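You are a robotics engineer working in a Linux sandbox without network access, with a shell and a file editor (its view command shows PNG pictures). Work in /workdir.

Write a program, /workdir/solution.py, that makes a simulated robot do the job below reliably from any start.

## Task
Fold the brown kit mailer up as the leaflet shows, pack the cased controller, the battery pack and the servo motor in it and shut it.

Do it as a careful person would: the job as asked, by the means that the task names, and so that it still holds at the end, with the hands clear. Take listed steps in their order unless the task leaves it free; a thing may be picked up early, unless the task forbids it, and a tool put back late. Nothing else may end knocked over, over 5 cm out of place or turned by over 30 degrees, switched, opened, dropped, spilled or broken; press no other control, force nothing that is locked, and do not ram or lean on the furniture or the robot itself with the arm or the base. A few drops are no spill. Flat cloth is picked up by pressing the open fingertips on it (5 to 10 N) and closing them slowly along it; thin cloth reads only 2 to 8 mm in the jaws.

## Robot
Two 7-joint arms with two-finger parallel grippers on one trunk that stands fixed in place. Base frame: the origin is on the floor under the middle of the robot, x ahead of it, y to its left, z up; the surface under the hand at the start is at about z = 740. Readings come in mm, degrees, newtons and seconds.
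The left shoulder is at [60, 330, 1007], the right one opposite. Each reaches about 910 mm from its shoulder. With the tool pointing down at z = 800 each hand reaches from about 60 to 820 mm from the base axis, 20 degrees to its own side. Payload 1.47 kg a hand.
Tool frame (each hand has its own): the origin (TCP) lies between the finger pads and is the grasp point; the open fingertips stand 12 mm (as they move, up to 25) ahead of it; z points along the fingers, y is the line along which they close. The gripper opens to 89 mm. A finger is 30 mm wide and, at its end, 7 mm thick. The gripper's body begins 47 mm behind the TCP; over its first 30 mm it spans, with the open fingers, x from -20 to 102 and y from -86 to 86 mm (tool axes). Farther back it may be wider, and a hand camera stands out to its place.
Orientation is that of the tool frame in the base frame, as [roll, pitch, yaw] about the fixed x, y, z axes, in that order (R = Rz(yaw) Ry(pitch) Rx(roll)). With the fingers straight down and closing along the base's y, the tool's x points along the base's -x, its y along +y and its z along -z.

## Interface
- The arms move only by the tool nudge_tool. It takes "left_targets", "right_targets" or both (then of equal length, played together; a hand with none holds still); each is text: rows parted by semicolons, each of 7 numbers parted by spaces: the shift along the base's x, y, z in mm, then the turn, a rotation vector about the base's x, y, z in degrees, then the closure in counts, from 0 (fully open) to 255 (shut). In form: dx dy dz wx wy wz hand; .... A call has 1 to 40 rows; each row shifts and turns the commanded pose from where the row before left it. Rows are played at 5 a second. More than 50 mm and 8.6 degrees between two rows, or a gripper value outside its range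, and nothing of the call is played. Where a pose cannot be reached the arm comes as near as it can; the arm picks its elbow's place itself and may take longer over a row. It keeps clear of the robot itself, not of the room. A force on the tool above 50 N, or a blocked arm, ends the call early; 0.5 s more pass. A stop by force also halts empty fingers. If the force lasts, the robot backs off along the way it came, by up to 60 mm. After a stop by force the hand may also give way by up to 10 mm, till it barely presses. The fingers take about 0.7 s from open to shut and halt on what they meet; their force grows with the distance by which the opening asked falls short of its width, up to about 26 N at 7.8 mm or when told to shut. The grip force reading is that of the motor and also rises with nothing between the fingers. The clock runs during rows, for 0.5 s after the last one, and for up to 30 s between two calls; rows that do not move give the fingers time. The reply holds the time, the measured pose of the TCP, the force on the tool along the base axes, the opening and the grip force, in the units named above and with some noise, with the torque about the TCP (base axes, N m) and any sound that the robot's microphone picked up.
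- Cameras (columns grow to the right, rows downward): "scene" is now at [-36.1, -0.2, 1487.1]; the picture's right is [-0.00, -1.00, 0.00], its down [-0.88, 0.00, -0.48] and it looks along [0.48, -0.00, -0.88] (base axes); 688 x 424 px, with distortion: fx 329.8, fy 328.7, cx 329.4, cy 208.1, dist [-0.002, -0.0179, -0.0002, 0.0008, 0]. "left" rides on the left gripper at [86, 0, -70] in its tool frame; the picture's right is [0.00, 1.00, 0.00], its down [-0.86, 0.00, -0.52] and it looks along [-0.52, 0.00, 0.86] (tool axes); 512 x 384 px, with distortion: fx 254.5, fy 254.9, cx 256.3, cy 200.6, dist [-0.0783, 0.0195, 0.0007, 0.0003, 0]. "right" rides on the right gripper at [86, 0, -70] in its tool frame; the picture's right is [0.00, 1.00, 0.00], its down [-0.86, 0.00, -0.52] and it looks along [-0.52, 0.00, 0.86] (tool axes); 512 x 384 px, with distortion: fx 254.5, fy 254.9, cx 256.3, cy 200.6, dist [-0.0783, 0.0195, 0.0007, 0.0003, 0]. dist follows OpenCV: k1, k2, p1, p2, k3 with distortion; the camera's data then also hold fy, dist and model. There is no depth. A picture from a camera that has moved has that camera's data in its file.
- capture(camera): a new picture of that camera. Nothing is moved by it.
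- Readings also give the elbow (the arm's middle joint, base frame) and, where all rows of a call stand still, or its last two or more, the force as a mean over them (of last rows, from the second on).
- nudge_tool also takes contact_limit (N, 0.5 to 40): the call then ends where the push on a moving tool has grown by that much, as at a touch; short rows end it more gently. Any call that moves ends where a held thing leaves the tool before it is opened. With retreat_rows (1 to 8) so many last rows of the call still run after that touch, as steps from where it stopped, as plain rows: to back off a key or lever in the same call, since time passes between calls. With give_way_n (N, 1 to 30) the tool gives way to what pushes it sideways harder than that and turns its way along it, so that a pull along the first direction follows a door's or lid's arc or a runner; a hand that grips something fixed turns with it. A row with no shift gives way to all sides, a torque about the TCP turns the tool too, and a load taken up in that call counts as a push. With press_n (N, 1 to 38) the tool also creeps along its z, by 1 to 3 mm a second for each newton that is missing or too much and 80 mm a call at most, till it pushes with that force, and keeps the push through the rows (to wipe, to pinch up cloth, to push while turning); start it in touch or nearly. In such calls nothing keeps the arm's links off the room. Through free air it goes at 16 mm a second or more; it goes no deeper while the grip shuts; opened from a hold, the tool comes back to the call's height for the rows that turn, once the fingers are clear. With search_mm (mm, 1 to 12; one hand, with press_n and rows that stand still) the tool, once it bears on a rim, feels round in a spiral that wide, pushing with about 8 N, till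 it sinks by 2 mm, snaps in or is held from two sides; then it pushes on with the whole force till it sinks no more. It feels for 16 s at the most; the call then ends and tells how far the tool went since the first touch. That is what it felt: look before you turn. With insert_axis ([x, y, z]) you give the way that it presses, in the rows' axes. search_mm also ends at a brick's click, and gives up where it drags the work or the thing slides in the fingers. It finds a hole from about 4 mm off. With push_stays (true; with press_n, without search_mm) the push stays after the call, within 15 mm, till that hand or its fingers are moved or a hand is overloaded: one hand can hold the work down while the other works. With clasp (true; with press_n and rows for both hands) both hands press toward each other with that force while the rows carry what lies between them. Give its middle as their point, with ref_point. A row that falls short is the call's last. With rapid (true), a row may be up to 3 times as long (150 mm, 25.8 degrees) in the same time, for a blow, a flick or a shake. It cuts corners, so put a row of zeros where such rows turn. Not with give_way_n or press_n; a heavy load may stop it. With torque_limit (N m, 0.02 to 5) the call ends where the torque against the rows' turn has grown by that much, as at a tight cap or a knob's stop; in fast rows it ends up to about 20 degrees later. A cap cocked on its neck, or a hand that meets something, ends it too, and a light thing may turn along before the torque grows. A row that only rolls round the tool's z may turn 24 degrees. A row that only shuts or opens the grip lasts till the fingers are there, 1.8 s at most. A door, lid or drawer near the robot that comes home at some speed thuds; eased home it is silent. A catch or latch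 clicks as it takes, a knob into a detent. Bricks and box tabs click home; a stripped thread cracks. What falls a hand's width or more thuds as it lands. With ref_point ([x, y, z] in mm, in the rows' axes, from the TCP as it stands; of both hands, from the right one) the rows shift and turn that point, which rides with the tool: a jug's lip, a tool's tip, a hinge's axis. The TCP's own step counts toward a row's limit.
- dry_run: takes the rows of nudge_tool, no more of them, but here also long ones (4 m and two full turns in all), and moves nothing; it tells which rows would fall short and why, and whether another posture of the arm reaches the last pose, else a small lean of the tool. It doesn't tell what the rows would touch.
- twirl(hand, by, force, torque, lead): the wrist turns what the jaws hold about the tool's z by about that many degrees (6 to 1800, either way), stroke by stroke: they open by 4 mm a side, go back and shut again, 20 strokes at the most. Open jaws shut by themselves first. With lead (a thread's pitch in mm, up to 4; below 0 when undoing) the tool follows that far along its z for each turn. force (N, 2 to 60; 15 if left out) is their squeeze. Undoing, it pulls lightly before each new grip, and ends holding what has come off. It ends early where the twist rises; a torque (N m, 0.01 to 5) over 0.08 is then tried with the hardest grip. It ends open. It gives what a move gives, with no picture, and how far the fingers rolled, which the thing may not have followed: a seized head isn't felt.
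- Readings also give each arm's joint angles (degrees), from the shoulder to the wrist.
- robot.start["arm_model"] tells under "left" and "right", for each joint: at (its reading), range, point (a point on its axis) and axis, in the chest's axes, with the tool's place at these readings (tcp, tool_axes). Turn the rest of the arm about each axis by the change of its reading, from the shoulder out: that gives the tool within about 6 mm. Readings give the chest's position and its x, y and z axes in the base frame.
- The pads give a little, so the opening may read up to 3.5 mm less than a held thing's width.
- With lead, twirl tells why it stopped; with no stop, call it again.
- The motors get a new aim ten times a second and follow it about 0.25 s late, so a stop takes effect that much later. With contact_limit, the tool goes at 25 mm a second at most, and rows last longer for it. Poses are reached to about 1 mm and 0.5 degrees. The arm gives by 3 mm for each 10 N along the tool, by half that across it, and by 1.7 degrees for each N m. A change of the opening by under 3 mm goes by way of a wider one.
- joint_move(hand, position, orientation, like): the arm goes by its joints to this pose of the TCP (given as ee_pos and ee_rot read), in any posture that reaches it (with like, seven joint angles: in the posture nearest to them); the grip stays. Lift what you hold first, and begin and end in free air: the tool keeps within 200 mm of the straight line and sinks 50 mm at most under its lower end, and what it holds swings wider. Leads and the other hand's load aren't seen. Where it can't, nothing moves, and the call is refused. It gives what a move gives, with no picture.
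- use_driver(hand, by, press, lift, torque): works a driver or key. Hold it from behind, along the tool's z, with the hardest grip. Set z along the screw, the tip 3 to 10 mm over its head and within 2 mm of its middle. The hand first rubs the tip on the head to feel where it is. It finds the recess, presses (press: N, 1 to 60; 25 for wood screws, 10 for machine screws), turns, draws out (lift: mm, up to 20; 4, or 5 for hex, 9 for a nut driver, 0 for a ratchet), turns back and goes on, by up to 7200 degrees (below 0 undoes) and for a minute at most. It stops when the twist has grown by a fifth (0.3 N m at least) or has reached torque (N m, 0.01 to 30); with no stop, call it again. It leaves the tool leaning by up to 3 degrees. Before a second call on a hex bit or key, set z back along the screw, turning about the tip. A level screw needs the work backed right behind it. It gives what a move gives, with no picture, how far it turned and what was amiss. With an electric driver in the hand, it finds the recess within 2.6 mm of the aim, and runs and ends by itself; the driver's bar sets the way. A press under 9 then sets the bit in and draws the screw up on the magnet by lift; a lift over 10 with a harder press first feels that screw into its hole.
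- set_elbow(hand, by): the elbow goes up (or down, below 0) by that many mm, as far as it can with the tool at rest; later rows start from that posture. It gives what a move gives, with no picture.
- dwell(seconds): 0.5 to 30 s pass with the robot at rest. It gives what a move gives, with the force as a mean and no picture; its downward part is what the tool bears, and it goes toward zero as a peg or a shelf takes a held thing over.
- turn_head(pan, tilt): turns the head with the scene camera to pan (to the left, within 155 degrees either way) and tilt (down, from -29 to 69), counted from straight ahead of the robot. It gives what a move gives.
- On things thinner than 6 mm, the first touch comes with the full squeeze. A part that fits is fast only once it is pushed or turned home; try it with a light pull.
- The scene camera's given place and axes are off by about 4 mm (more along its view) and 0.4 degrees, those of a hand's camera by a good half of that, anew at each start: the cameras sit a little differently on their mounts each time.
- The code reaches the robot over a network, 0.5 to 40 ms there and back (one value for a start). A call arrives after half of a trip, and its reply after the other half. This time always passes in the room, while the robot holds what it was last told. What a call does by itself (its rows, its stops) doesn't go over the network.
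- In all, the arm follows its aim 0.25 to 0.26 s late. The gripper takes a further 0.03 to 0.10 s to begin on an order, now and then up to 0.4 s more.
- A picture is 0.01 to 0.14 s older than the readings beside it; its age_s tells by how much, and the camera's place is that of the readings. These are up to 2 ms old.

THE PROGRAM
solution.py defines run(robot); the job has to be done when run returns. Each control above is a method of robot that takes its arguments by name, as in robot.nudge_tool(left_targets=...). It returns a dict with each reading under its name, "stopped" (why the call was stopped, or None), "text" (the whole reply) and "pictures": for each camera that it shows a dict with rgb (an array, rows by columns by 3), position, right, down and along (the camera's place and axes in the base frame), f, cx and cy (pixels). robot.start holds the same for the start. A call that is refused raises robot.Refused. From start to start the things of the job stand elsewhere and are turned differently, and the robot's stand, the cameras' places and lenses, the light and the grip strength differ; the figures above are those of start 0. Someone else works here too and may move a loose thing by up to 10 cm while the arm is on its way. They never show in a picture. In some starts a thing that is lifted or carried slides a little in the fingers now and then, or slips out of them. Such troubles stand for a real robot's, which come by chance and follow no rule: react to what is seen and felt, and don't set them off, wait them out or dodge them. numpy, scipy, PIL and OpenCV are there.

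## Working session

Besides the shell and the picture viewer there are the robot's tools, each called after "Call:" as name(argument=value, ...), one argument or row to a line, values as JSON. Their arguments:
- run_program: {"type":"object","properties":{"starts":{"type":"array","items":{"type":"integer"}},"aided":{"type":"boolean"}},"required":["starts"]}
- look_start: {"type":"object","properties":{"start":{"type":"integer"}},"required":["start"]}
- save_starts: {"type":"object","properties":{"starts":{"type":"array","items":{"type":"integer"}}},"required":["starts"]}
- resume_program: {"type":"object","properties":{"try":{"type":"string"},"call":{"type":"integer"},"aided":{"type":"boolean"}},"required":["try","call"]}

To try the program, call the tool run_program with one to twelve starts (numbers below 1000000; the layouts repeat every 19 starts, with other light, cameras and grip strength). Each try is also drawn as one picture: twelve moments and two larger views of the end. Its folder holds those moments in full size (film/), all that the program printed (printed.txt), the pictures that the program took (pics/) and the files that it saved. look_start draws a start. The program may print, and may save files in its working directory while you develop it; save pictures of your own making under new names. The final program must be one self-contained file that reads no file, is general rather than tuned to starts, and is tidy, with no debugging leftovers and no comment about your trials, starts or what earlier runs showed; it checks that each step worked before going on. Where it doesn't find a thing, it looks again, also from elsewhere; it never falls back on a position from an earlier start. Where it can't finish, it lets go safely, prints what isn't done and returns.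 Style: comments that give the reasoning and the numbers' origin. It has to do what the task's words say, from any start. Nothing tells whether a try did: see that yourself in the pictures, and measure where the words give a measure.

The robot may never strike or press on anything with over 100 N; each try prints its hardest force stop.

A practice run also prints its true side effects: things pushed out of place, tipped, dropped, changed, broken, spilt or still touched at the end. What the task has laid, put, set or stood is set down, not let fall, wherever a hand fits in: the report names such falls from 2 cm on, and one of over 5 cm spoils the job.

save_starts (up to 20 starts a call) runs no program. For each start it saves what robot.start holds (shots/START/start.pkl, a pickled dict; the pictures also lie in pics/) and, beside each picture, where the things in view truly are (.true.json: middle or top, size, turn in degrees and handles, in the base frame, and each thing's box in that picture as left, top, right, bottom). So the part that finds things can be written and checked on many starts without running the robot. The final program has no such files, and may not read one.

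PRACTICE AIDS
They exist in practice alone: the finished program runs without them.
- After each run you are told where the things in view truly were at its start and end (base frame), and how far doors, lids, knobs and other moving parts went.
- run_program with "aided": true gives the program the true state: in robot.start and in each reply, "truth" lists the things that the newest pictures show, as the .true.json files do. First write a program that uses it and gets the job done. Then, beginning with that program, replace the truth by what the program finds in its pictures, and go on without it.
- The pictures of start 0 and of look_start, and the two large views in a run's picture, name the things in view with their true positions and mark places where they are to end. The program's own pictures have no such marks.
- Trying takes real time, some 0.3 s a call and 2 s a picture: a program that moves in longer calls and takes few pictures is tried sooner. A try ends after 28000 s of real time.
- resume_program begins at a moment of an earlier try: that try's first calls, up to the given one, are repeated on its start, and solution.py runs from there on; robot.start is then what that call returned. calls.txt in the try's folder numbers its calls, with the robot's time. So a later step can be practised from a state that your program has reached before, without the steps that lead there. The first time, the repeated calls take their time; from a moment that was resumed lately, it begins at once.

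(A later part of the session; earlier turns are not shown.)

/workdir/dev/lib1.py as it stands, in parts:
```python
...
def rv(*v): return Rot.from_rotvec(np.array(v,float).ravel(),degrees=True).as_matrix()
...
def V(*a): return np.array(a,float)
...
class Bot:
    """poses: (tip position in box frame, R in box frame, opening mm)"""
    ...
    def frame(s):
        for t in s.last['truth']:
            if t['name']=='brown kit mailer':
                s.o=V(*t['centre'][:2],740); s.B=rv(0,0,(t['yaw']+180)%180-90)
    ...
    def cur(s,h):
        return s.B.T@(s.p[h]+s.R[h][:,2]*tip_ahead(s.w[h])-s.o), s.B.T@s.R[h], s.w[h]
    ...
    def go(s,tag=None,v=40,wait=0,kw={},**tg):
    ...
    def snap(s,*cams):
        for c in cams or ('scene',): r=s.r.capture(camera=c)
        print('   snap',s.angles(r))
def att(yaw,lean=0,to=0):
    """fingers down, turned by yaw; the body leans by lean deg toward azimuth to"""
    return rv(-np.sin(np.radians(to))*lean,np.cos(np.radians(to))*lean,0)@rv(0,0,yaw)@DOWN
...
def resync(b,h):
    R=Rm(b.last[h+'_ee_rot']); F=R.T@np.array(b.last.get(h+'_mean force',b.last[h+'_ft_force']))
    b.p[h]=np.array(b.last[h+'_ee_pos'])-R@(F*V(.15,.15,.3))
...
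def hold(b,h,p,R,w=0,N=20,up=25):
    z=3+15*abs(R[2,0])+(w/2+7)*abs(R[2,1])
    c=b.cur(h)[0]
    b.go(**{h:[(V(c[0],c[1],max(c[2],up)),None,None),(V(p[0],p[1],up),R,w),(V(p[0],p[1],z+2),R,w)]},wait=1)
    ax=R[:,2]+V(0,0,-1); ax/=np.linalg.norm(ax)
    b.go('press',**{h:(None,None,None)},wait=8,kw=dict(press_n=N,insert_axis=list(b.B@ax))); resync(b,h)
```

```bash
cd /workdir && cat dev/lib1.py && cat dev/e2_backlift.py && cat dev/e3.py && ls runs dev
```

```text
import numpy as np, cv2, json, pickle
from scipy.spatial.transform import Rotation as Rot
np.set_printoptions(precision=1,suppress=True,linewidth=200)
def Rm(rpy): return Rot.from_euler('xyz',rpy,degrees=True).as_matrix()
def rv(*v): return Rot.from_rotvec(np.array(v,float).ravel(),degrees=True).as_matrix()
DOWN=np.diag([-1.,1,-1])
HANDS=('left','right')
def V(*a): return np.array(a,float)
def tip_ahead(w):
    y=w/2+26.0-35.0
    return 59.1+np.sqrt(55.0**2-y*y)+61-150
SH={'front wall':'F','back wall':'B','lid':'lid','tuck flap':'tk','left front ear':'lfe','right front ear':'rfe','left back ear':'lbe','right back ear':'rbe','left outer wall':'lo','left wall top':'lt','left inner wall':'li','right outer wall':'ro','right wall top':'rt','right inner wall':'ri','left lid wing':'lw','right lid wing':'rw'}
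class Bot:
    """poses: (tip position in box frame, R in box frame, opening mm)"""
    def __init__(s,robot):
        s.r=robot; s.last=robot.start; s.p={};s.R={};s.w={}
        for h in HANDS: s.sync(h); s.w[h]=s.last[h+'_gripper_width'] if s.last[h+'_finger_force']<5 else 0
        s.frame()
    def frame(s):
        for t in s.last['truth']:
            if t['name']=='brown kit mailer':
                s.o=V(*t['centre'][:2],740); s.B=rv(0,0,(t['yaw']+180)%180-90)
    def sync(s,h):
        s.p[h]=np.array(s.last[h+'_ee_pos'],float); s.R[h]=Rm(s.last[h+'_ee_rot'])
    def tip(s,h):
        R=Rm(s.last[h+'_ee_rot']); p=s.last[h+'_ee_pos']+R[:,2]*tip_ahead(s.last[h+'_gripper_width'])
        return s.B.T@(p-s.o)
    def cur(s,h):
        return s.B.T@(s.p[h]+s.R[h][:,2]*tip_ahead(s.w[h])-s.o), s.B.T@s.R[h], s.w[h]
    def F(s,h): return s.B.T@np.array(s.last.get(h+'_mean force',s.last[h+'_ft_force']))
    def angles(s,r=None):
        r=r or s.last
        T={t['name']:t for t in r.get('truth',[])}
        o=' '.join('%s=%.1f'%(v,T['brown kit mailer '+k]['now']) for k,v in SH.items() if 'brown kit mailer '+k in T and abs(T['brown kit mailer '+k]['now'])>.5)
        m=T.get('brown kit mailer')
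        return o+(' box %s %.0f t%s'%(V(*m['centre']),m['yaw']+90,m['tilt']) if m else '')
    def log(s,tag,hs=HANDS):
        x=[l for l in s.last['text'].split('\n') if 'reach' in l or 'sound' in l or 'click' in l or 'heard' in l]
        print('%s t%.0f'%(tag,s.last['t']),*['%s %s F%s w%.1f'%(h[0],s.tip(h),s.F(h),s.last[h+'_gripper_width']) for h in hs],'|',s.angles(),(s.last['stopped'] or '')[:85],*x)
    def go(s,tag=None,v=40,wait=0,kw={},**tg):
        tg={h:(t if isinstance(t,list) else [t]) for h,t in tg.items()}
        rows={h:[] for h in tg}
        for i in range(max(map(len,tg.values()))):
            a={h:s.cur(h) for h in tg}; b={h:t[min(i,len(t)-1)] for h,t in tg.items()}
            b={h:tuple(a[h][k] if b[h][k] is None else b[h][k] for k in range(3)) for h in tg}
            W={h:Rot.from_matrix(b[h][1]@a[h][1].T).as_rotvec(degrees=True) for h in tg}
            N=int(np.ceil(max(1,*[max(np.linalg.norm(b[h][0]-a[h][0])/v,np.linalg.norm(W[h])/8) for h in tg])-1e-6))
            for k in range(1,N+1):
                for h in tg:
                    u=k/N; R=s.B@rv(W[h]*u)@a[h][1]; w=a[h][2]+(b[h][2]-a[h][2])*u
                    p=s.o+s.B@(a[h][0]+(b[h][0]-a[h][0])*u)-R[:,2]*tip_ahead(w)
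                    rows[h].append([*(p-s.p[h]),*Rot.from_matrix(R@s.R[h].T).as_rotvec(degrees=True),np.clip(round(255*(1-w/89)),0,255)])
                    s.p[h],s.R[h],s.w[h]=p,R,w
        for h in tg: rows[h]+=[[0]*6+[rows[h][-1][6]]]*wait
        n=len(rows[h])
        for i in range(0,n,40):
            s.last=s.r.nudge_tool(**{h+'_targets':';'.join(' '.join('%.3f'%x for x in r[:6])+' %d'%r[6] for r in rows[h][i:i+40]) for h in tg},**kw)
            if s.last['stopped']:
                for h in tg: s.sync(h)
                break
            for h in tg:
                if h+' hand out of reach' in s.last['text']: s.sync(h)
        if tag is not None or s.last['stopped']: s.log(tag)
        return s.last
    def turn(s,**yaws):
        # from the default attitude through the wrist's range
        s.go(**{h:[(None,rv(0,0,y*k/4)@DOWN,None) for k in range(1,5)] for h,y in yaws.items()})
    def snap(s,*cams):
        for c in cams or ('scene',): r=s.r.capture(camera=c)
        print('   snap',s.angles(r))
def att(yaw,lean=0,to=0):
    """fingers down, turned by yaw; the body leans by lean deg toward azimuth to"""
    return rv(-np.sin(np.radians(to))*lean,np.cos(np.radians(to))*lean,0)@rv(0,0,yaw)@DOWN
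import builtins
_LOG=open('log.txt','w')
def print(*a,**k): builtins.print(*a,**k,file=_LOG,flush=True)
def resync(b,h):
    R=Rm(b.last[h+'_ee_rot']); F=R.T@np.array(b.last.get(h+'_mean force',b.last[h+'_ft_force']))
    b.p[h]=np.array(b.last[h+'_ee_pos'])-R@(F*V(.15,.15,.3))
def edge_lift(b,h,e,d,L,R,w,top=30,H=7):
    """e: point on the free edge; d: unit direction toward the hinge; L: panel length"""
    y=R[:,1]; off=y*np.sign(y@d)*w/2
    b.go(**{h:[(e-3*d+V(0,0,20)+off,R,w),(e-3*d+V(0,0,3)+off,R,w)]},wait=2); resync(b,h)
    p=e-3*d+off; p[2]=b.cur(h)[0][2]
    dn=dict(press_n=2,insert_axis=[0,0,-1])
    b.go('land',**{h:(p,R,w)},wait=5,kw=dn)
    b.go('slide',**{h:(p+4.5*d,R,w)},v=1,wait=2,kw=dn)
    for k in range(5):
        if b.F(h)@d<-5: break
        b.go('slide',**{h:(b.cur(h)[0]+1.0*d,R,w)},v=1,wait=2,kw=dn)
    resync(b,h); p=b.cur(h)[0]
    b.go('lift',**{h:[(p+L*(1-np.cos(a))*d+V(0,0,L*np.sin(a)),R,w) for a in np.radians([0,0,0,0,0,0,.3,.6,1,1.5,2.5,4,*np.linspace(6,top,9)])]},v=4,wait=2,kw=dict(press_n=H,insert_axis=list(b.B@d)))
    resync(b,h)
    return off
def hold(b,h,p,R,w=0,N=20,up=25):
    z=3+15*abs(R[2,0])+(w/2+7)*abs(R[2,1])
    c=b.cur(h)[0]
    b.go(**{h:[(V(c[0],c[1],max(c[2],up)),None,None),(V(p[0],p[1],up),R,w),(V(p[0],p[1],z+2),R,w)]},wait=1)
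    ax=R[:,2]+V(0,0,-1); ax/=np.linalg.norm(ax)
    b.go('press',**{h:(None,None,None)},wait=8,kw=dict(press_n=N,insert_axis=list(b.B@ax))); resync(b,h)
def run(robot):
    b=Bot(robot)
    RR=att(-270,4,180); w=60
    resync(b,'left'); hold(b,'left',(85,-5),att(180,22,0),N=18); b.frame()
    b.snap('right')
    h='right'; e=V(-121,-5,0); d=V(1,0,0); L=177.5; R=RR
    y=R[:,1]; off=y*np.sign(y@d)*w/2
    b.go(**{h:[(e-3*d+V(0,0,20)+off,R,w),(e-3*d+V(0,0,3)+off,R,w)]},wait=2); resync(b,h)
    p=e-3*d+off; p[2]=b.cur(h)[0][2]
    dn=dict(press_n=2,insert_axis=[0,0,-1])
    b.go('land',**{h:(p,R,w)},wait=5,kw=dn)
    b.go('slide',**{h:(p+6*d,R,w)},v=1,wait=2,kw=dn)
    resync(b,h); p=b.cur(h)[0]
    for A in ([0,0,0,0,.2,.4,.8,1.5,2.5,4],[6,8],[10,12],[14,16],[18,20],[22,24],[26,28],[30,33,36,40]):
        b.go('lift%d'%A[-1],**{h:[(p+L*(1-np.cos(a))*d+V(0,0,L*np.sin(a)),R,w) for a in np.radians(A)]},v=4,wait=2,kw=dict(press_n=8,insert_axis=list(b.B@rv(0,A[0]*.6,0)@d)))
        if b.F(h)[0]>-1: return
    resync(b,h); p=b.cur(h)[0]
    b.go('rel',right=(p-V(40,0,10),None,None),v=3,wait=3)
    for t in (5,30): b.last=robot.dwell(seconds=t); b.log('dwell')
    b.snap('scene','right')
def run(robot):
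    b=Bot(robot); resync(b,'left')
    RR=rv(0,-12,0)@att(-270,20,-90); Y=-30
    b.go('under',right=[(V(-140,Y,60),RR,0),(V(-135,Y,9),RR,0),(V(-124,Y,9),RR,0)],v=15,wait=2)
    b.go('free',left=(b.cur('left')[0]+V(0,0,30),None,None),wait=2)
    hold(b,'left',(10,35),att(270,25,70),N=18,up=35); b.frame()
    def A(a,r,t=9): 
        c,s=np.cos(np.radians(a)),np.sin(np.radians(a))
        return (V(-56.5-r*c-t*s,Y,1.5+r*s-t*c),rv(0,np.interp(a,[30,100],[-12,0]),0)@att(-270,20,-90),0)
    for x,z in ((-120,10),(-116,14),(-110,20),(-100,28)): b.go('in',right=(V(x,Y,z),RR,0),v=3,wait=2)
    a0=60; Y=-60
    hold(b,'left',(25,80),att(270,25,70),N=18,up=35)
    for a in (60,90,110,130,150):
        b.go('A%d'%a,right=[A(t,48) for t in np.arange(a0,a+1,10)],wait=5,v=8)
        a0=50
        b.go(' back',right=[A(t,48) for t in np.arange(a-10,a0-1,-10)]+[(V(-120,Y,9),RR,0)],wait=3,v=10)
    b.snap('scene','right')
dev:
e1.py
e2.py
e2_backlift.py
e3.py
lib0.py
lib1.py
mont.py

runs:
002_start0
003_start1
004_start1
005_start1
006_start1
007_start1
008_start1
009_start1
010_start1
011_start1
012_start1
013_start1
014_start1
015_start1
016_start1
017_start1
018_start1
```

View /workdir/start0/pics/000_scene.png

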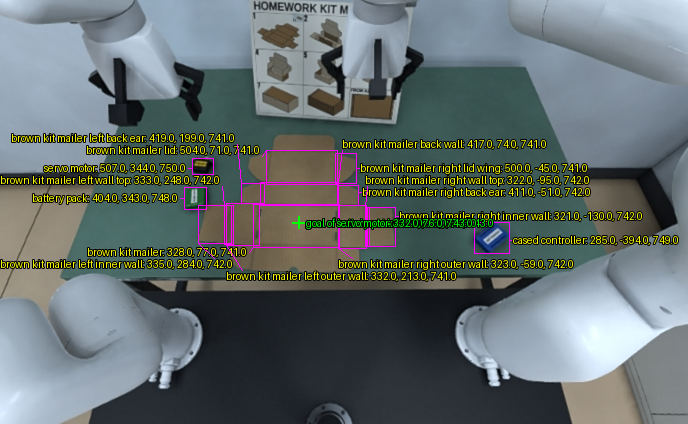

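```bash
cd /workdir && cat > dev/e4.py <<'EOF'
def run(robot):
    b=Bot(robot); resync(b,'left')
    b.go('up',left=(b.cur('left')[0]+V(0,0,50),None,None),right=(V(-100,-200,150),None,0))
    hold(b,'left',(-30,30),rv(0,0,30)@att(270,45,90),N=18,up=45); b.frame()
    def RR(phi,dl): return rv(0,0,phi)@att(-180,90-dl,-90)
    b.go('side',right=[(V(190,-220,120),att(-180),0),(V(190,-170,60),RR(0,35),0),(V(190,-160,8),RR(0,35),0),(V(190,-130,8),RR(0,35),0)],v=15,wait=2)
    b.snap('scene')
    def A(a,r,Y,t=8):
        c,s=np.cos(np.radians(a)),np.sin(np.radians(a))
        return (V(56.5+r*c+t*s,Y,1.5+r*s-t*c),RR(np.interp(a,[10,40,70],[0,20,40]),np.interp(a,[10,30,70],[35,10,15])),0)
    b.go('l',right=[A(15,133,-127),A(22,130,-122),A(30,125,-110)],v=8,wait=3)
    b.go('l',right=[A(40,115,-80)],v=8,wait=3)
    a0=40
    for a in (60,90,120,150):
        for t in np.arange(a0,a+1,10 ):
            b.go('A%d'%t,right=[A(t,100,-75)],wait=3,v=10)
        b.go(' hold',right=[A(t,100,-75)],wait=15,v=10)
        a0=max(30,a-60)
        for t in np.arange(a-15,a0-1,-15):
            b.go(' back%d'%t,right=[A(t,100,-75)],wait=3,v=10)
    b.snap('scene','right')
EOF
cat dev/lib1.py dev/e4.py > solution.py
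```

```text
(no output)
```

Call:
resume_program(
  try="015_start1",
  call=27,
  aided=true,
)

```text
start 1: the program ran to its end; ended at 158 s after 57 calls; force stops 0; side effects: kit box is still touched; picture: runs/019_start1/film.png
truly, at the start (base frame, mm): brown kit mailer middle [374.0, -22.0, 741.0], turned -85.0 degrees; cased controller middle [415.0, -422.0, 749.0], turned -131.0 degrees; brown kit mailer inside top [378.0, -22.0, 743.0], turned -85.0 degrees; battery pack middle [544.0, 235.0, 748.0], turned -180.0 degrees; servo motor middle [409.0, 290.0, 750.0], turned 101.0 degrees; brown kit mailer right wall top middle [388.0, -193.0, 741.0], turned to 0.0 degrees (shut 90.0, open 0.0); brown kit mailer right outer wall middle [385.0, -158.0, 741.0], turned to -0.0 degrees (shut 90.0, open 0.0); brown kit mailer right back ear middle [471.0, -139.0, 741.0], turned to 0.0 degrees (shut 90.0, open 0.0); brown kit mailer right inner wall middle [391.0, -228.0, 741.0], turned to 0.0 degrees (shut 90.0, open 0.0); brown kit mailer left inner wall middle [356.0, 184.0, 741.0], turned to 0.0 degrees (shut 90.0, open 0.0); brown kit mailer left wall top middle [359.0, 149.0, 741.0], turned to 0.0 degrees (shut 90.0, open 0.0); brown kit mailer left back ear middle [450.0, 110.0, 741.0], turned to 0.0 degrees (shut 90.0, open 0.0); brown kit mailer left outer wall middle [362.0, 113.0, 741.0], turned to -0.0 degrees (shut 90.0, open 0.0); brown kit mailer right front ear middle [297.0, -154.0, 741.0], turned to -0.0 degrees (shut 90.0, open 0.0); brown kit mailer left lid wing middle [540.0, 108.0, 741.0], turned to 0.0 degrees (shut 90.0, open 0.0); brown kit mailer right lid wing middle [559.0, -123.0, 741.0], turned to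 0.0 degrees (shut 90.0, open 0.0)
truly, at the end (base frame, mm): brown kit mailer middle [394.0, -19.0, 741.0], turned -79.0 degrees; cased controller middle [415.0, -422.0, 749.0], turned -131.0 degrees; brown kit mailer inside top [398.0, -18.0, 743.0], turned -79.0 degrees; battery pack middle [544.0, 235.0, 748.0], turned -180.0 degrees; servo motor middle [409.0, 290.0, 750.0], turned 101.0 degrees; brown kit mailer front wall middle [307.0, -36.0, 742.0], turned to 0.3 degrees (shut 90.0, open 0.0); brown kit mailer left front ear middle [285.0, 87.0, 742.0], turned to 0.1 degrees (shut 90.0, open 0.0); brown kit mailer left outer wall middle [369.0, 115.0, 742.0], turned to 0.0 degrees (shut 90.0, open 0.0); brown kit mailer right back ear middle [504.0, -125.0, 746.0], turned to 0.1 degrees (shut 90.0, open 0.0); brown kit mailer right outer wall middle [420.0, -153.0, 742.0], turned to 0.0 degrees (shut 90.0, open 0.0); brown kit mailer right lid wing middle [586.0, -95.0, 772.0], turned to 37.7 degrees (shut 90.0, open 0.0); brown kit mailer left wall top middle [362.0, 150.0, 742.0], turned to -0.0 degrees (shut 90.0, open 0.0); brown kit mailer back wall middle [482.0, -2.0, 746.0], turned to 8.0 degrees (shut 90.0, open 0.0); brown kit mailer right wall top middle [427.0, -188.0, 742.0], turned to -0.0 degrees (shut 90.0, open 0.0); brown kit mailer left back ear middle [456.0, 120.0, 746.0], turned to 0.1 degrees (shut 90.0, open 0.0); brown kit mailer right inner wall middle [434.0, -222.0, 742.0], turned to -0.0 degrees (shut 90.0, open 0.0)
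truly, parts that move: brown kit mailer right wall top turns from 90 (shut) to 0 (open) degrees: 0 at the start, 0 to 0 on the way, -0 at the end; brown kit mailer right outer wall turns from 90 (shut) to 0 (open) degrees: -0 at the start, -0 to 0.7 on the way, 0 at the end; brown kit mailer right back ear turns from 90 (shut) to 0 (open) degrees: 0 at the start, 0 to 0.1 on the way, 0.1 at the end; brown kit mailer right inner wall turns from 90 (shut) to 0 (open) degrees: 0 at the start, 0 to 0 on the way, -0 at the end; brown kit mailer left inner wall turns from 90 (shut) to 0 (open) degrees: 0 at the start, 0 to 0 on the way, -0 at the end; brown kit mailer left wall top turns from 90 (shut) to 0 (open) degrees: 0 at the start, 0 to 0 on the way, -0 at the end; brown kit mailer left back ear turns from 90 (shut) to 0 (open) degrees: 0 at the start, 0 to 0.1 on the way, 0.1 at the end; brown kit mailer left outer wall turns from 90 (shut) to 0 (open) degrees: -0 at the start, -0 to 0.7 on the way, 0 at the end
```

```bash
cd /workdir && cut -c1-220 runs/019_start1/log.txt | head -30
```

```text
up t56 l [79.6 -1.8 48.2] F[-0.4 -0.3 -0.4] w0.0 r [-101.7 -198.8  146.3] F[0.9 0.5 0.2] w0.0 | B=8.1 lo=0.7 ro=0.7 box [389. -22. 750.] 5 t8 
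press t62 l [-34.9  32.1  13.2] F[-3.8  4.9 16.1] w0.0 r [-101.6 -198.3  146.5] F[-0.   0.4 -0.1] w0.0 | B=9.3 box [389. -23. 741.] 5 t0 
side t70 l [-30.3  31.9  13.2] F[-2.   5.5 16.2] w0.0 r [ 193.  -134.1    7.3] F[ 2.5 -3.7  0.4] w0.0 | B=10.0 rw=-0.9 box [392. -20. 741.] 9 t0 
   snap B=10.0 rw=-0.9 box [392. -20. 741.] 9 t0
l t73 l [-29.5  31.8  13.4] F[-1.   5.2 15.1] w0.0 r [ 169.4 -110.    56.3] F[ 0.9 -1.4 -0.5] w0.0 | B=17.2 lid=1.8 rw=39.0 box [394. -18. 741.] 11 t0 
l t75 l [-29.6  31.7  13.4] F[-0.7  5.  15.1] w0.0 r [150.2 -80.5  67.9] F[ 0.5 -1.3 -0.2] w0.0 | B=18.1 lid=2.0 rw=87.3 box [394. -18. 741.] 11 t0 
A40 t76 l [-29.4  31.6  13.4] F[-0.9  4.4 14.9] w0.0 r [138.4 -75.2  59.3] F[ 0.5 -1.5 -0.1] w0.0 | B=14.7 lid=1.8 rw=96.7 box [394. -18. 741.] 11 t0 
A50 t78 l [-29.4  31.5  13.4] F[-0.9  4.7 14.8] w0.0 r [126.4 -74.5  71.3] F[-0.3  0.   0.3] w0.0 | B=11.8 rw=49.3 box [394. -18. 741.] 11 t0 
A60 t79 l [-29.4  31.5  13.4] F[-0.9  4.6 14.6] w0.0 r [113.5 -74.2  81.8] F[0.1 0.  0.2] w0.0 | B=11.8 rw=49.3 box [394. -18. 741.] 11 t0 
 hold t83 l [-29.5  31.4  13.4] F[-0.7  4.5 14.5] w0.0 r [113.5 -74.2  81.8] F[ 0.  -0.1 -0. ] w0.0 | B=11.8 rw=49.3 box [394. -18. 741.] 11 t0 
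 back45 t85 l [-29.5  31.3  13.4] F[-0.7  4.5 14.3] w0.0 r [133.1 -74.9  65.2] F[ 0.3  0.3 -0.2] w0.0 | B=11.8 rw=49.3 box [394. -18. 741.] 11 t0 
 back30 t86 l [-29.5  31.3  13.4] F[-0.6  4.1 14.4] w0.0 r [147.7 -73.5  42.7] F[-0.3 -0.6  0.6] w0.0 | B=5.0 lid=-1.5 rw=40.7 box [394. -18. 741.] 11 t0 
A30 t88 l [-29.5  31.2  13.4] F[-0.7  4.2 14.6] w0.0 r [147.8 -73.6  42.7] F[-0.1  0.1  0.3] w0.0 | B=5.1 lid=-1.5 rw=40.5 box [394. -18. 741.] 11 t0 
A40 t89 l [-29.5  31.2  13.4] F[-0.7  4.1 14.7] w0.0 r [138.3 -75.   58.4] F[0.1 0.1 0.2] w0.0 | B=8.0 lid=-1.5 rw=40.4 box [394. -18. 741.] 11 t0 
A50 t91 l [-29.5  31.2  13.4] F[-0.4  4.3 14.7] w0.0 r [126.8 -75.8  71. ] F[-0.4 -0.2  0.3] w0.0 | B=8.0 lid=-1.5 rw=40.4 box [394. -18. 741.] 11 t0 
A60 t92 l [-29.6  31.1  13.4] F[-0.5  4.  14.3] w0.0 r [113.7 -75.3  82.3] F[-0.1 -0.1  0. ] w0.0 | B=8.0 lid=-1.5 rw=40.4 box [394. -18. 741.] 11 t0 
A70 t94 l [-29.5  31.1  13.3] F[-0.5  3.7 14.4] w0.0 r [ 98.5 -75.2  90.5] F[-0.1  0.   0.2] w0.0 | B=8.0 lid=-1.5 rw=40.4 box [394. -18. 741.] 11 t0 
A80 t95 l [-29.5  31.1  13.4] F[-0.3  3.9 14.6] w0.0 r [ 82.1 -74.8  97.3] F[-0.3 -0.1  0.3] w0.0 | B=8.0 rw=40.4 box [394. -18. 741.] 11 t0 
A90 t97 l [-29.5  31.   13.4] F[-0.3  4.  14.4] w0.0 r [ 65.6 -75.1  99.6] F[ 0.   0.2 -0.1] w0.0 | B=8.0 rw=40.4 box [394. -18. 741.] 11 t0 
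 hold t100 l [-29.5  30.9  13.4] F[-0.3  3.7 14.4] w0.0 r [ 65.6 -75.1  99.6] F[-0.  -0.2 -0.1] w0.0 | B=8.0 rw=40.4 box [394. -18. 741.] 11 t0 
 back75 t102 l [-29.5  30.9  13.4] F[-0.2  3.6 14.3] w0.0 r [ 91.1 -74.9  94.6] F[-0.1 -0.1 -0.2] w0.0 | B=8.0 lid=-1.5 rw=40.4 box [394. -18. 741.] 11 t0 
 back60 t104 l [-29.5  30.9  13.4] F[-0.3  3.4 14.1] w0.0 r [114.3 -74.4  82.1] F[ 0.1  0.2 -0.3] w0.0 | B=8.0 lid=-1.5 rw=40.4 box [394. -18. 741.] 11 t0 
 back45 t105 l [-29.5  30.8  13.4] F[-0.5  3.4 14.1] w0.0 r [132.9 -75.8  66.4] F[0.1 0.2 0. ] w0.0 | B=8.0 lid=-1.5 rw=40.4 box [394. -18. 741.] 11 t0 
 back30 t107 l [-29.5  30.8  13.4] F[-0.2  3.4 14.3] w0.0 r [147.8 -75.4  43.6] F[-0.3 -0.1  0.1] w0.0 | B=6.6 lid=-1.5 rw=37.7 box [394. -18. 741.] 11 t0 
A30 t108 l [-29.5  30.8  13.4] F[-0.4  3.4 14.2] w0.0 r [147.9 -75.4  43.7] F[-0.2 -0.   0.1] w0.0 | B=6.6 lid=-1.5 rw=37.7 box [394. -18. 741.] 11 t0 
A40 t110 l [-29.5  30.7  13.4] F[-0.2  3.6 14.2] w0.0 r [138.7 -75.   57.9] F[-0.2  0.5  0.3] w0.0 | B=8.0 lid=-1.5 rw=37.7 box [394. -18. 741.] 11 t0 
A50 t111 l [-29.5  30.7  13.4] F[-0.3  3.5 14.2] w0.0 r [126.5 -75.8  71.2] F[ 0.2 -0.3  0.3] w0.0 | B=8.0 lid=-1.5 rw=37.7 box [394. -19. 741.] 11 t0 
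A60 t113 l [-29.5  30.7  13.4] F[-0.1  3.  14.3] w0.0 r [113.6 -75.   82.2] F[-0.2 -0.3  0.1] w0.0 | B=8.0 lid=-1.5 rw=37.7 box [394. -19. 741.] 11 t0 
A70 t114 l [-29.5  30.7  13.4] F[-0.3  2.9 14.2] w0.0 r [ 98.4 -75.4  90.7] F[-0.1 -0.2 -0.1] w0.0 | B=8.0 lid=-1.5 rw=37.7 box [394. -19. 741.] 11 t0 
A80 t116 l [-29.5  30.6  13.4] F[-0.3  3.2 14. ] w0.0 r [ 81.6 -74.8  97.5] F[-0.1 -0.2  0.1] w0.0 | B=8.0 rw=37.7 box [394. -19. 741.] 11 t0 
```

View /workdir/runs/019_start1/film.png

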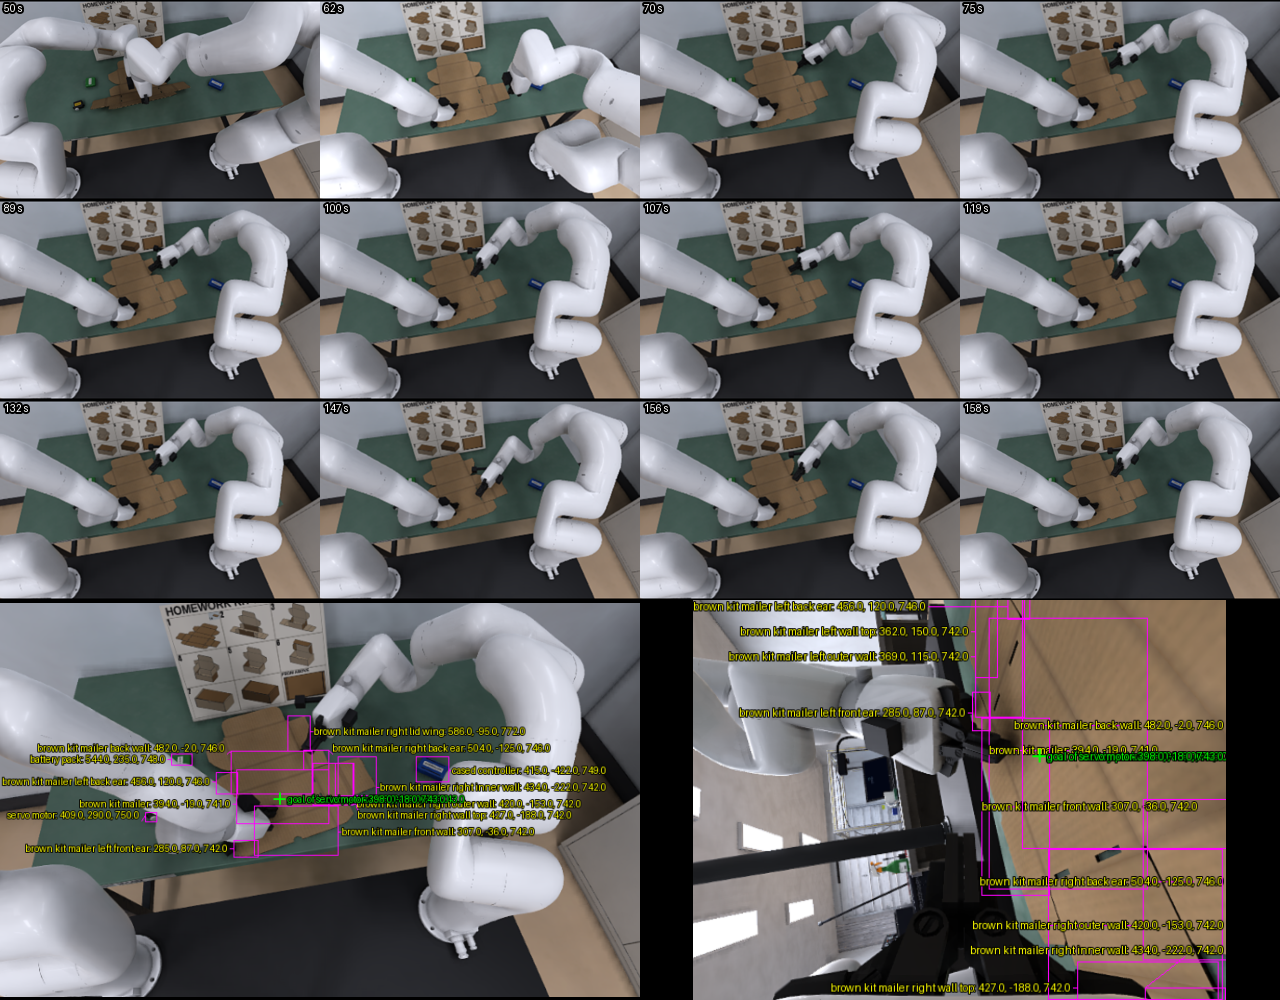

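```bash
cd /workdir && cat > dev/e5.py <<'EOF'
def run(robot):
    b=Bot(robot); resync(b,'left')
    R=att(-180)
    b.go('up',right=[(b.cur('right')[0]+V(0,0,50),None,0),(V(186,-170,100),R,0),(V(186,-150,35),R,0)])
    def A(a,r=35):
        c,s=np.cos(np.radians(a)),np.sin(np.radians(a))
        return (V(186,-92-r*c-7-2*s,20+r*s-2*c),R,0)
    def M(a,**k):
        b.go('A%d'%a,right=A(a),wait=5,v=6)
    for a in (70,90,110,130,150,170,190,210):
        b.go(right=[A(t) for t in range(60,a,15)],v=8)
        M(a)
        b.go('  rel',right=[A(t) for t in range(a,59,-15)]+[(V(186,-150,35),R,0)],v=10,wait=3)
        if a>=110:
            b.go('  rel',right=[(V(186,-150,90),R,0)],v=20,wait=3); b.go(right=[(V(186,-150,35),R,0)])
    b.snap('scene')
EOF
cat dev/lib1.py dev/e5.py > solution.py; tail -3 runs/019_start1/calls.txt | cut -c1-200
```

```text
82 157.8 s nudge_tool
83 157.8 s capture
84 157.8 s capture
```

Call:
resume_program(
  try="019_start1",
  call=84,
  aided=true,
)

```text
start 1: the program ran to its end; ended at 244 s after 38 calls; force stops 0; side effects: kit box is still touched; picture: runs/020_start1/film.png
truly, at the start (base frame, mm): brown kit mailer middle [374.0, -22.0, 741.0], turned -85.0 degrees; cased controller middle [415.0, -422.0, 749.0], turned -131.0 degrees; brown kit mailer inside top [378.0, -22.0, 743.0], turned -85.0 degrees; battery pack middle [544.0, 235.0, 748.0], turned -180.0 degrees; servo motor middle [409.0, 290.0, 750.0], turned 101.0 degrees; brown kit mailer right wall top middle [388.0, -193.0, 741.0], turned to 0.0 degrees (shut 90.0, open 0.0); brown kit mailer right outer wall middle [385.0, -158.0, 741.0], turned to -0.0 degrees (shut 90.0, open 0.0); brown kit mailer right back ear middle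 [471.0, -139.0, 741.0], turned to 0.0 degrees (shut 90.0, open 0.0); brown kit mailer right inner wall middle [391.0, -228.0, 741.0], turned to 0.0 degrees (shut 90.0, open 0.0); brown kit mailer left inner wall middle [356.0, 184.0, 741.0], turned to 0.0 degrees (shut 90.0, open 0.0); brown kit mailer left wall top middle [359.0, 149.0, 741.0], turned to 0.0 degrees (shut 90.0, open 0.0); brown kit mailer left back ear middle [450.0, 110.0, 741.0], turned to 0.0 degrees (shut 90.0, open 0.0); brown kit mailer left outer wall middle [362.0, 113.0, 741.0], turned to -0.0 degrees (shut 90.0, open 0.0); brown kit mailer right front ear middle [297.0, -154.0, 741.0], turned to -0.0 degrees (shut 90.0, open 0.0); brown kit mailer left lid wing middle [540.0, 108.0, 741.0], turned to 0.0 degrees (shut 90.0, open 0.0); brown kit mailer right lid wing middle [559.0, -123.0, 741.0], turned to 0.0 degrees (shut 90.0, open 0.0)
truly, at the end (base frame, mm): brown kit mailer middle [395.0, -19.0, 741.0], turned -79.0 degrees; cased controller middle [415.0, -422.0, 749.0], turned -131.0 degrees; brown kit mailer inside top [399.0, -18.0, 743.0], turned -79.0 degrees; battery pack middle [544.0, 235.0, 748.0], turned -180.0 degrees; servo motor middle [409.0, 290.0, 750.0], turned 101.0 degrees; brown kit mailer right lid wing middle [584.0, -72.0, 774.0], turned to 96.7 degrees (shut 90.0, open 0.0); brown kit mailer front wall middle [308.0, -37.0, 742.0], turned to 0.3 degrees (shut 90.0, open 0.0); brown kit mailer left front ear middle [284.0, 86.0, 742.0], turned to 0.1 degrees (shut 90.0, open 0.0); brown kit mailer left outer wall middle [368.0, 114.0, 742.0], turned to 0.0 degrees (shut 90.0, open 0.0); brown kit mailer right back ear middle [505.0, -124.0, 744.0], turned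 to 0.1 degrees (shut 90.0, open 0.0); brown kit mailer left wall top middle [361.0, 149.0, 742.0], turned to -0.0 degrees (shut 90.0, open 0.0); brown kit mailer back wall middle [482.0, -2.0, 744.0], turned to 5.1 degrees (shut 90.0, open 0.0); brown kit mailer left back ear middle [456.0, 121.0, 744.0], turned to 0.0 degrees (shut 90.0, open 0.0); brown kit mailer lid middle [567.0, 16.0, 750.0], turned to -1.7 degrees (shut 90.0, open 0.0); brown kit mailer left inner wall middle [354.0, 184.0, 742.0], turned to -0.0 degrees (shut 90.0, open 0.0); brown kit mailer tuck flap middle [649.0, 32.0, 756.0], turned to 0.6 degrees (shut 90.0, open 0.0)
truly, parts that move: brown kit mailer right wall top turns from 90 (shut) to 0 (open) degrees: 0 at the start, 0 to 0 on the way, -0 at the end; brown kit mailer right outer wall turns from 90 (shut) to 0 (open) degrees: -0 at the start, -0 to 0.7 on the way, 0 at the end; brown kit mailer right back ear turns from 90 (shut) to 0 (open) degrees: 0 at the start, 0 to 0.1 on the way, 0.1 at the end; brown kit mailer right inner wall turns from 90 (shut) to 0 (open) degrees: 0 at the start, 0 to 0 on the way, -0 at the end; brown kit mailer left inner wall turns from 90 (shut) to 0 (open) degrees: 0 at the start, 0 to 0 on the way, -0 at the end; brown kit mailer left wall top turns from 90 (shut) to 0 (open) degrees: 0 at the start, 0 to 0 on the way, -0 at the end; brown kit mailer left back ear turns from 90 (shut) to 0 (open) degrees: 0 at the start, 0 to 0.1 on the way, 0 at the end; brown kit mailer left outer wall turns from 90 (shut) to 0 (open) degrees: -0 at the start, -0 to 0.7 on the way, 0 at the end
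```

```bash
cd /workdir && sed 's/ l \[.*w0.0 r / r /; s/box.*//' runs/020_start1/log.txt; ls runs/020_start1; cat runs/020_start1/printed.txt | cut -c1-3000 | head
```

```text
up t162 r [ 186.2 -150.4   35.5] F[ 0.1 -0.6 -0.2] w0.1 | B=8.0 lid=-1.4 rw=38.4 
A70 t165 r [ 186.3 -112.3   52.6] F[-0.  -0.8  0. ] w0.1 | B=7.5 lid=-1.9 rw=84.5 
  rel t167 r [ 186.4 -149.    35.6] F[ 0.2  0.2 -0.2] w0.1 | B=8.0 lid=-1.9 rw=49.3 
A90 t171 r [ 186.3 -101.2   55.8] F[-0.4 -1.2 -0.1] w0.1 | B=8.8 lid=-1.9 rw=96.1 
  rel t174 r [ 185.2 -149.3   35.8] F[0.1 0.2 0.2] w0.1 | B=8.3 lid=-1.9 rw=52.1 
A110 t178 r [185.5 -89.6  54.9] F[ 0.  -1.   0.2] w0.1 | B=9.2 lid=-1.1 rw=111.8 
  rel t181 r [ 186.2 -150.3   35.9] F[-0.  -0.1  0.1] w0.1 | B=8.5 lid=-1.3 rw=60.3 
  rel t182 r [ 186.5 -150.2   91.2] F[-0.3 -0.2 -0.1] w0.1 | B=8.5 lid=-1.3 rw=60.3 
A130 t188 r [185.3 -78.   49.4] F[-0.  -1.2  0.1] w0.1 | B=8.6 lid=-1.1 rw=126.9 
  rel t191 r [ 185.5 -149.6   36.6] F[ 0.   0.  -0.2] w0.1 | B=8.2 lid=-1.1 rw=69.4 
  rel t193 r [ 185.3 -150.6   91.8] F[-0.  -0.1 -0. ] w0.1 | B=8.2 lid=-1.1 rw=69.4 
A150 t199 r [184.1 -69.8  41.6] F[ 0.1 -1.2  0.4] w0.1 | B=6.0 lid=-1.4 rw=136.1 
  rel t203 r [ 184.5 -150.    37.6] F[-0.1  0.  -0.1] w0.1 | B=7.8 lid=-1.6 rw=76.1 
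  rel t204 r [ 184.8 -149.4   91.3] F[0.  0.1 0.1] w0.1 | B=7.8 lid=-1.6 rw=76.1 
A170 t211 r [184.7 -65.5  29.5] F[ 0.7 -0.5  0.8] w0.1 | B=2.7 lid=-2.3 rw=143.0 
  rel t215 r [ 185.1 -150.3   37.1] F[-0.1 -0.2  0.1] w0.1 | B=7.1 lid=-2.3 rw=81.8 
  rel t217 r [ 184.6 -150.    92.5] F[ 0.1 -0.2  0.1] w0.1 | B=7.1 lid=-2.3 rw=81.8 
A190 t224 r [183.5 -64.9  19.5] F[0.3 0.1 1.2] w0.1 | B=1.6 lid=-2.2 rw=153.2 
  rel t228 r [ 183.5 -151.    37.5] F[-0.1  0.   0.3] w0.1 | B=6.6 lid=-2.1 rw=69.9 
  rel t230 r [ 183.  -150.2   92.6] F[-0.2 -0.1 -0.1] w0.1 | B=6.6 lid=-2.1 rw=69.9 
A210 t238 r [183.9 -68.2   7. ] F[-0.2  0.3  1.9] w0.1 | B=1.1 lid=-1.7 tk=0.6 rw=172.0 
  rel t242 r [ 184.3 -150.4   37.8] F[ 0.2 -0.1 -0.2] w0.1 | B=5.1 lid=-1.7 tk=0.6 rw=96.7 
  rel t244 r [ 185.4 -151.9   90.8] F[0.1 0.1 0.2] w0.1 | B=5.1 lid=-1.7 rw=96.7 
   snap B=5.1 lid=-1.7 tk=0.6 rw=96.7 
calls.txt
film
film.png
log.txt
pics
printed.txt
solution.py
```

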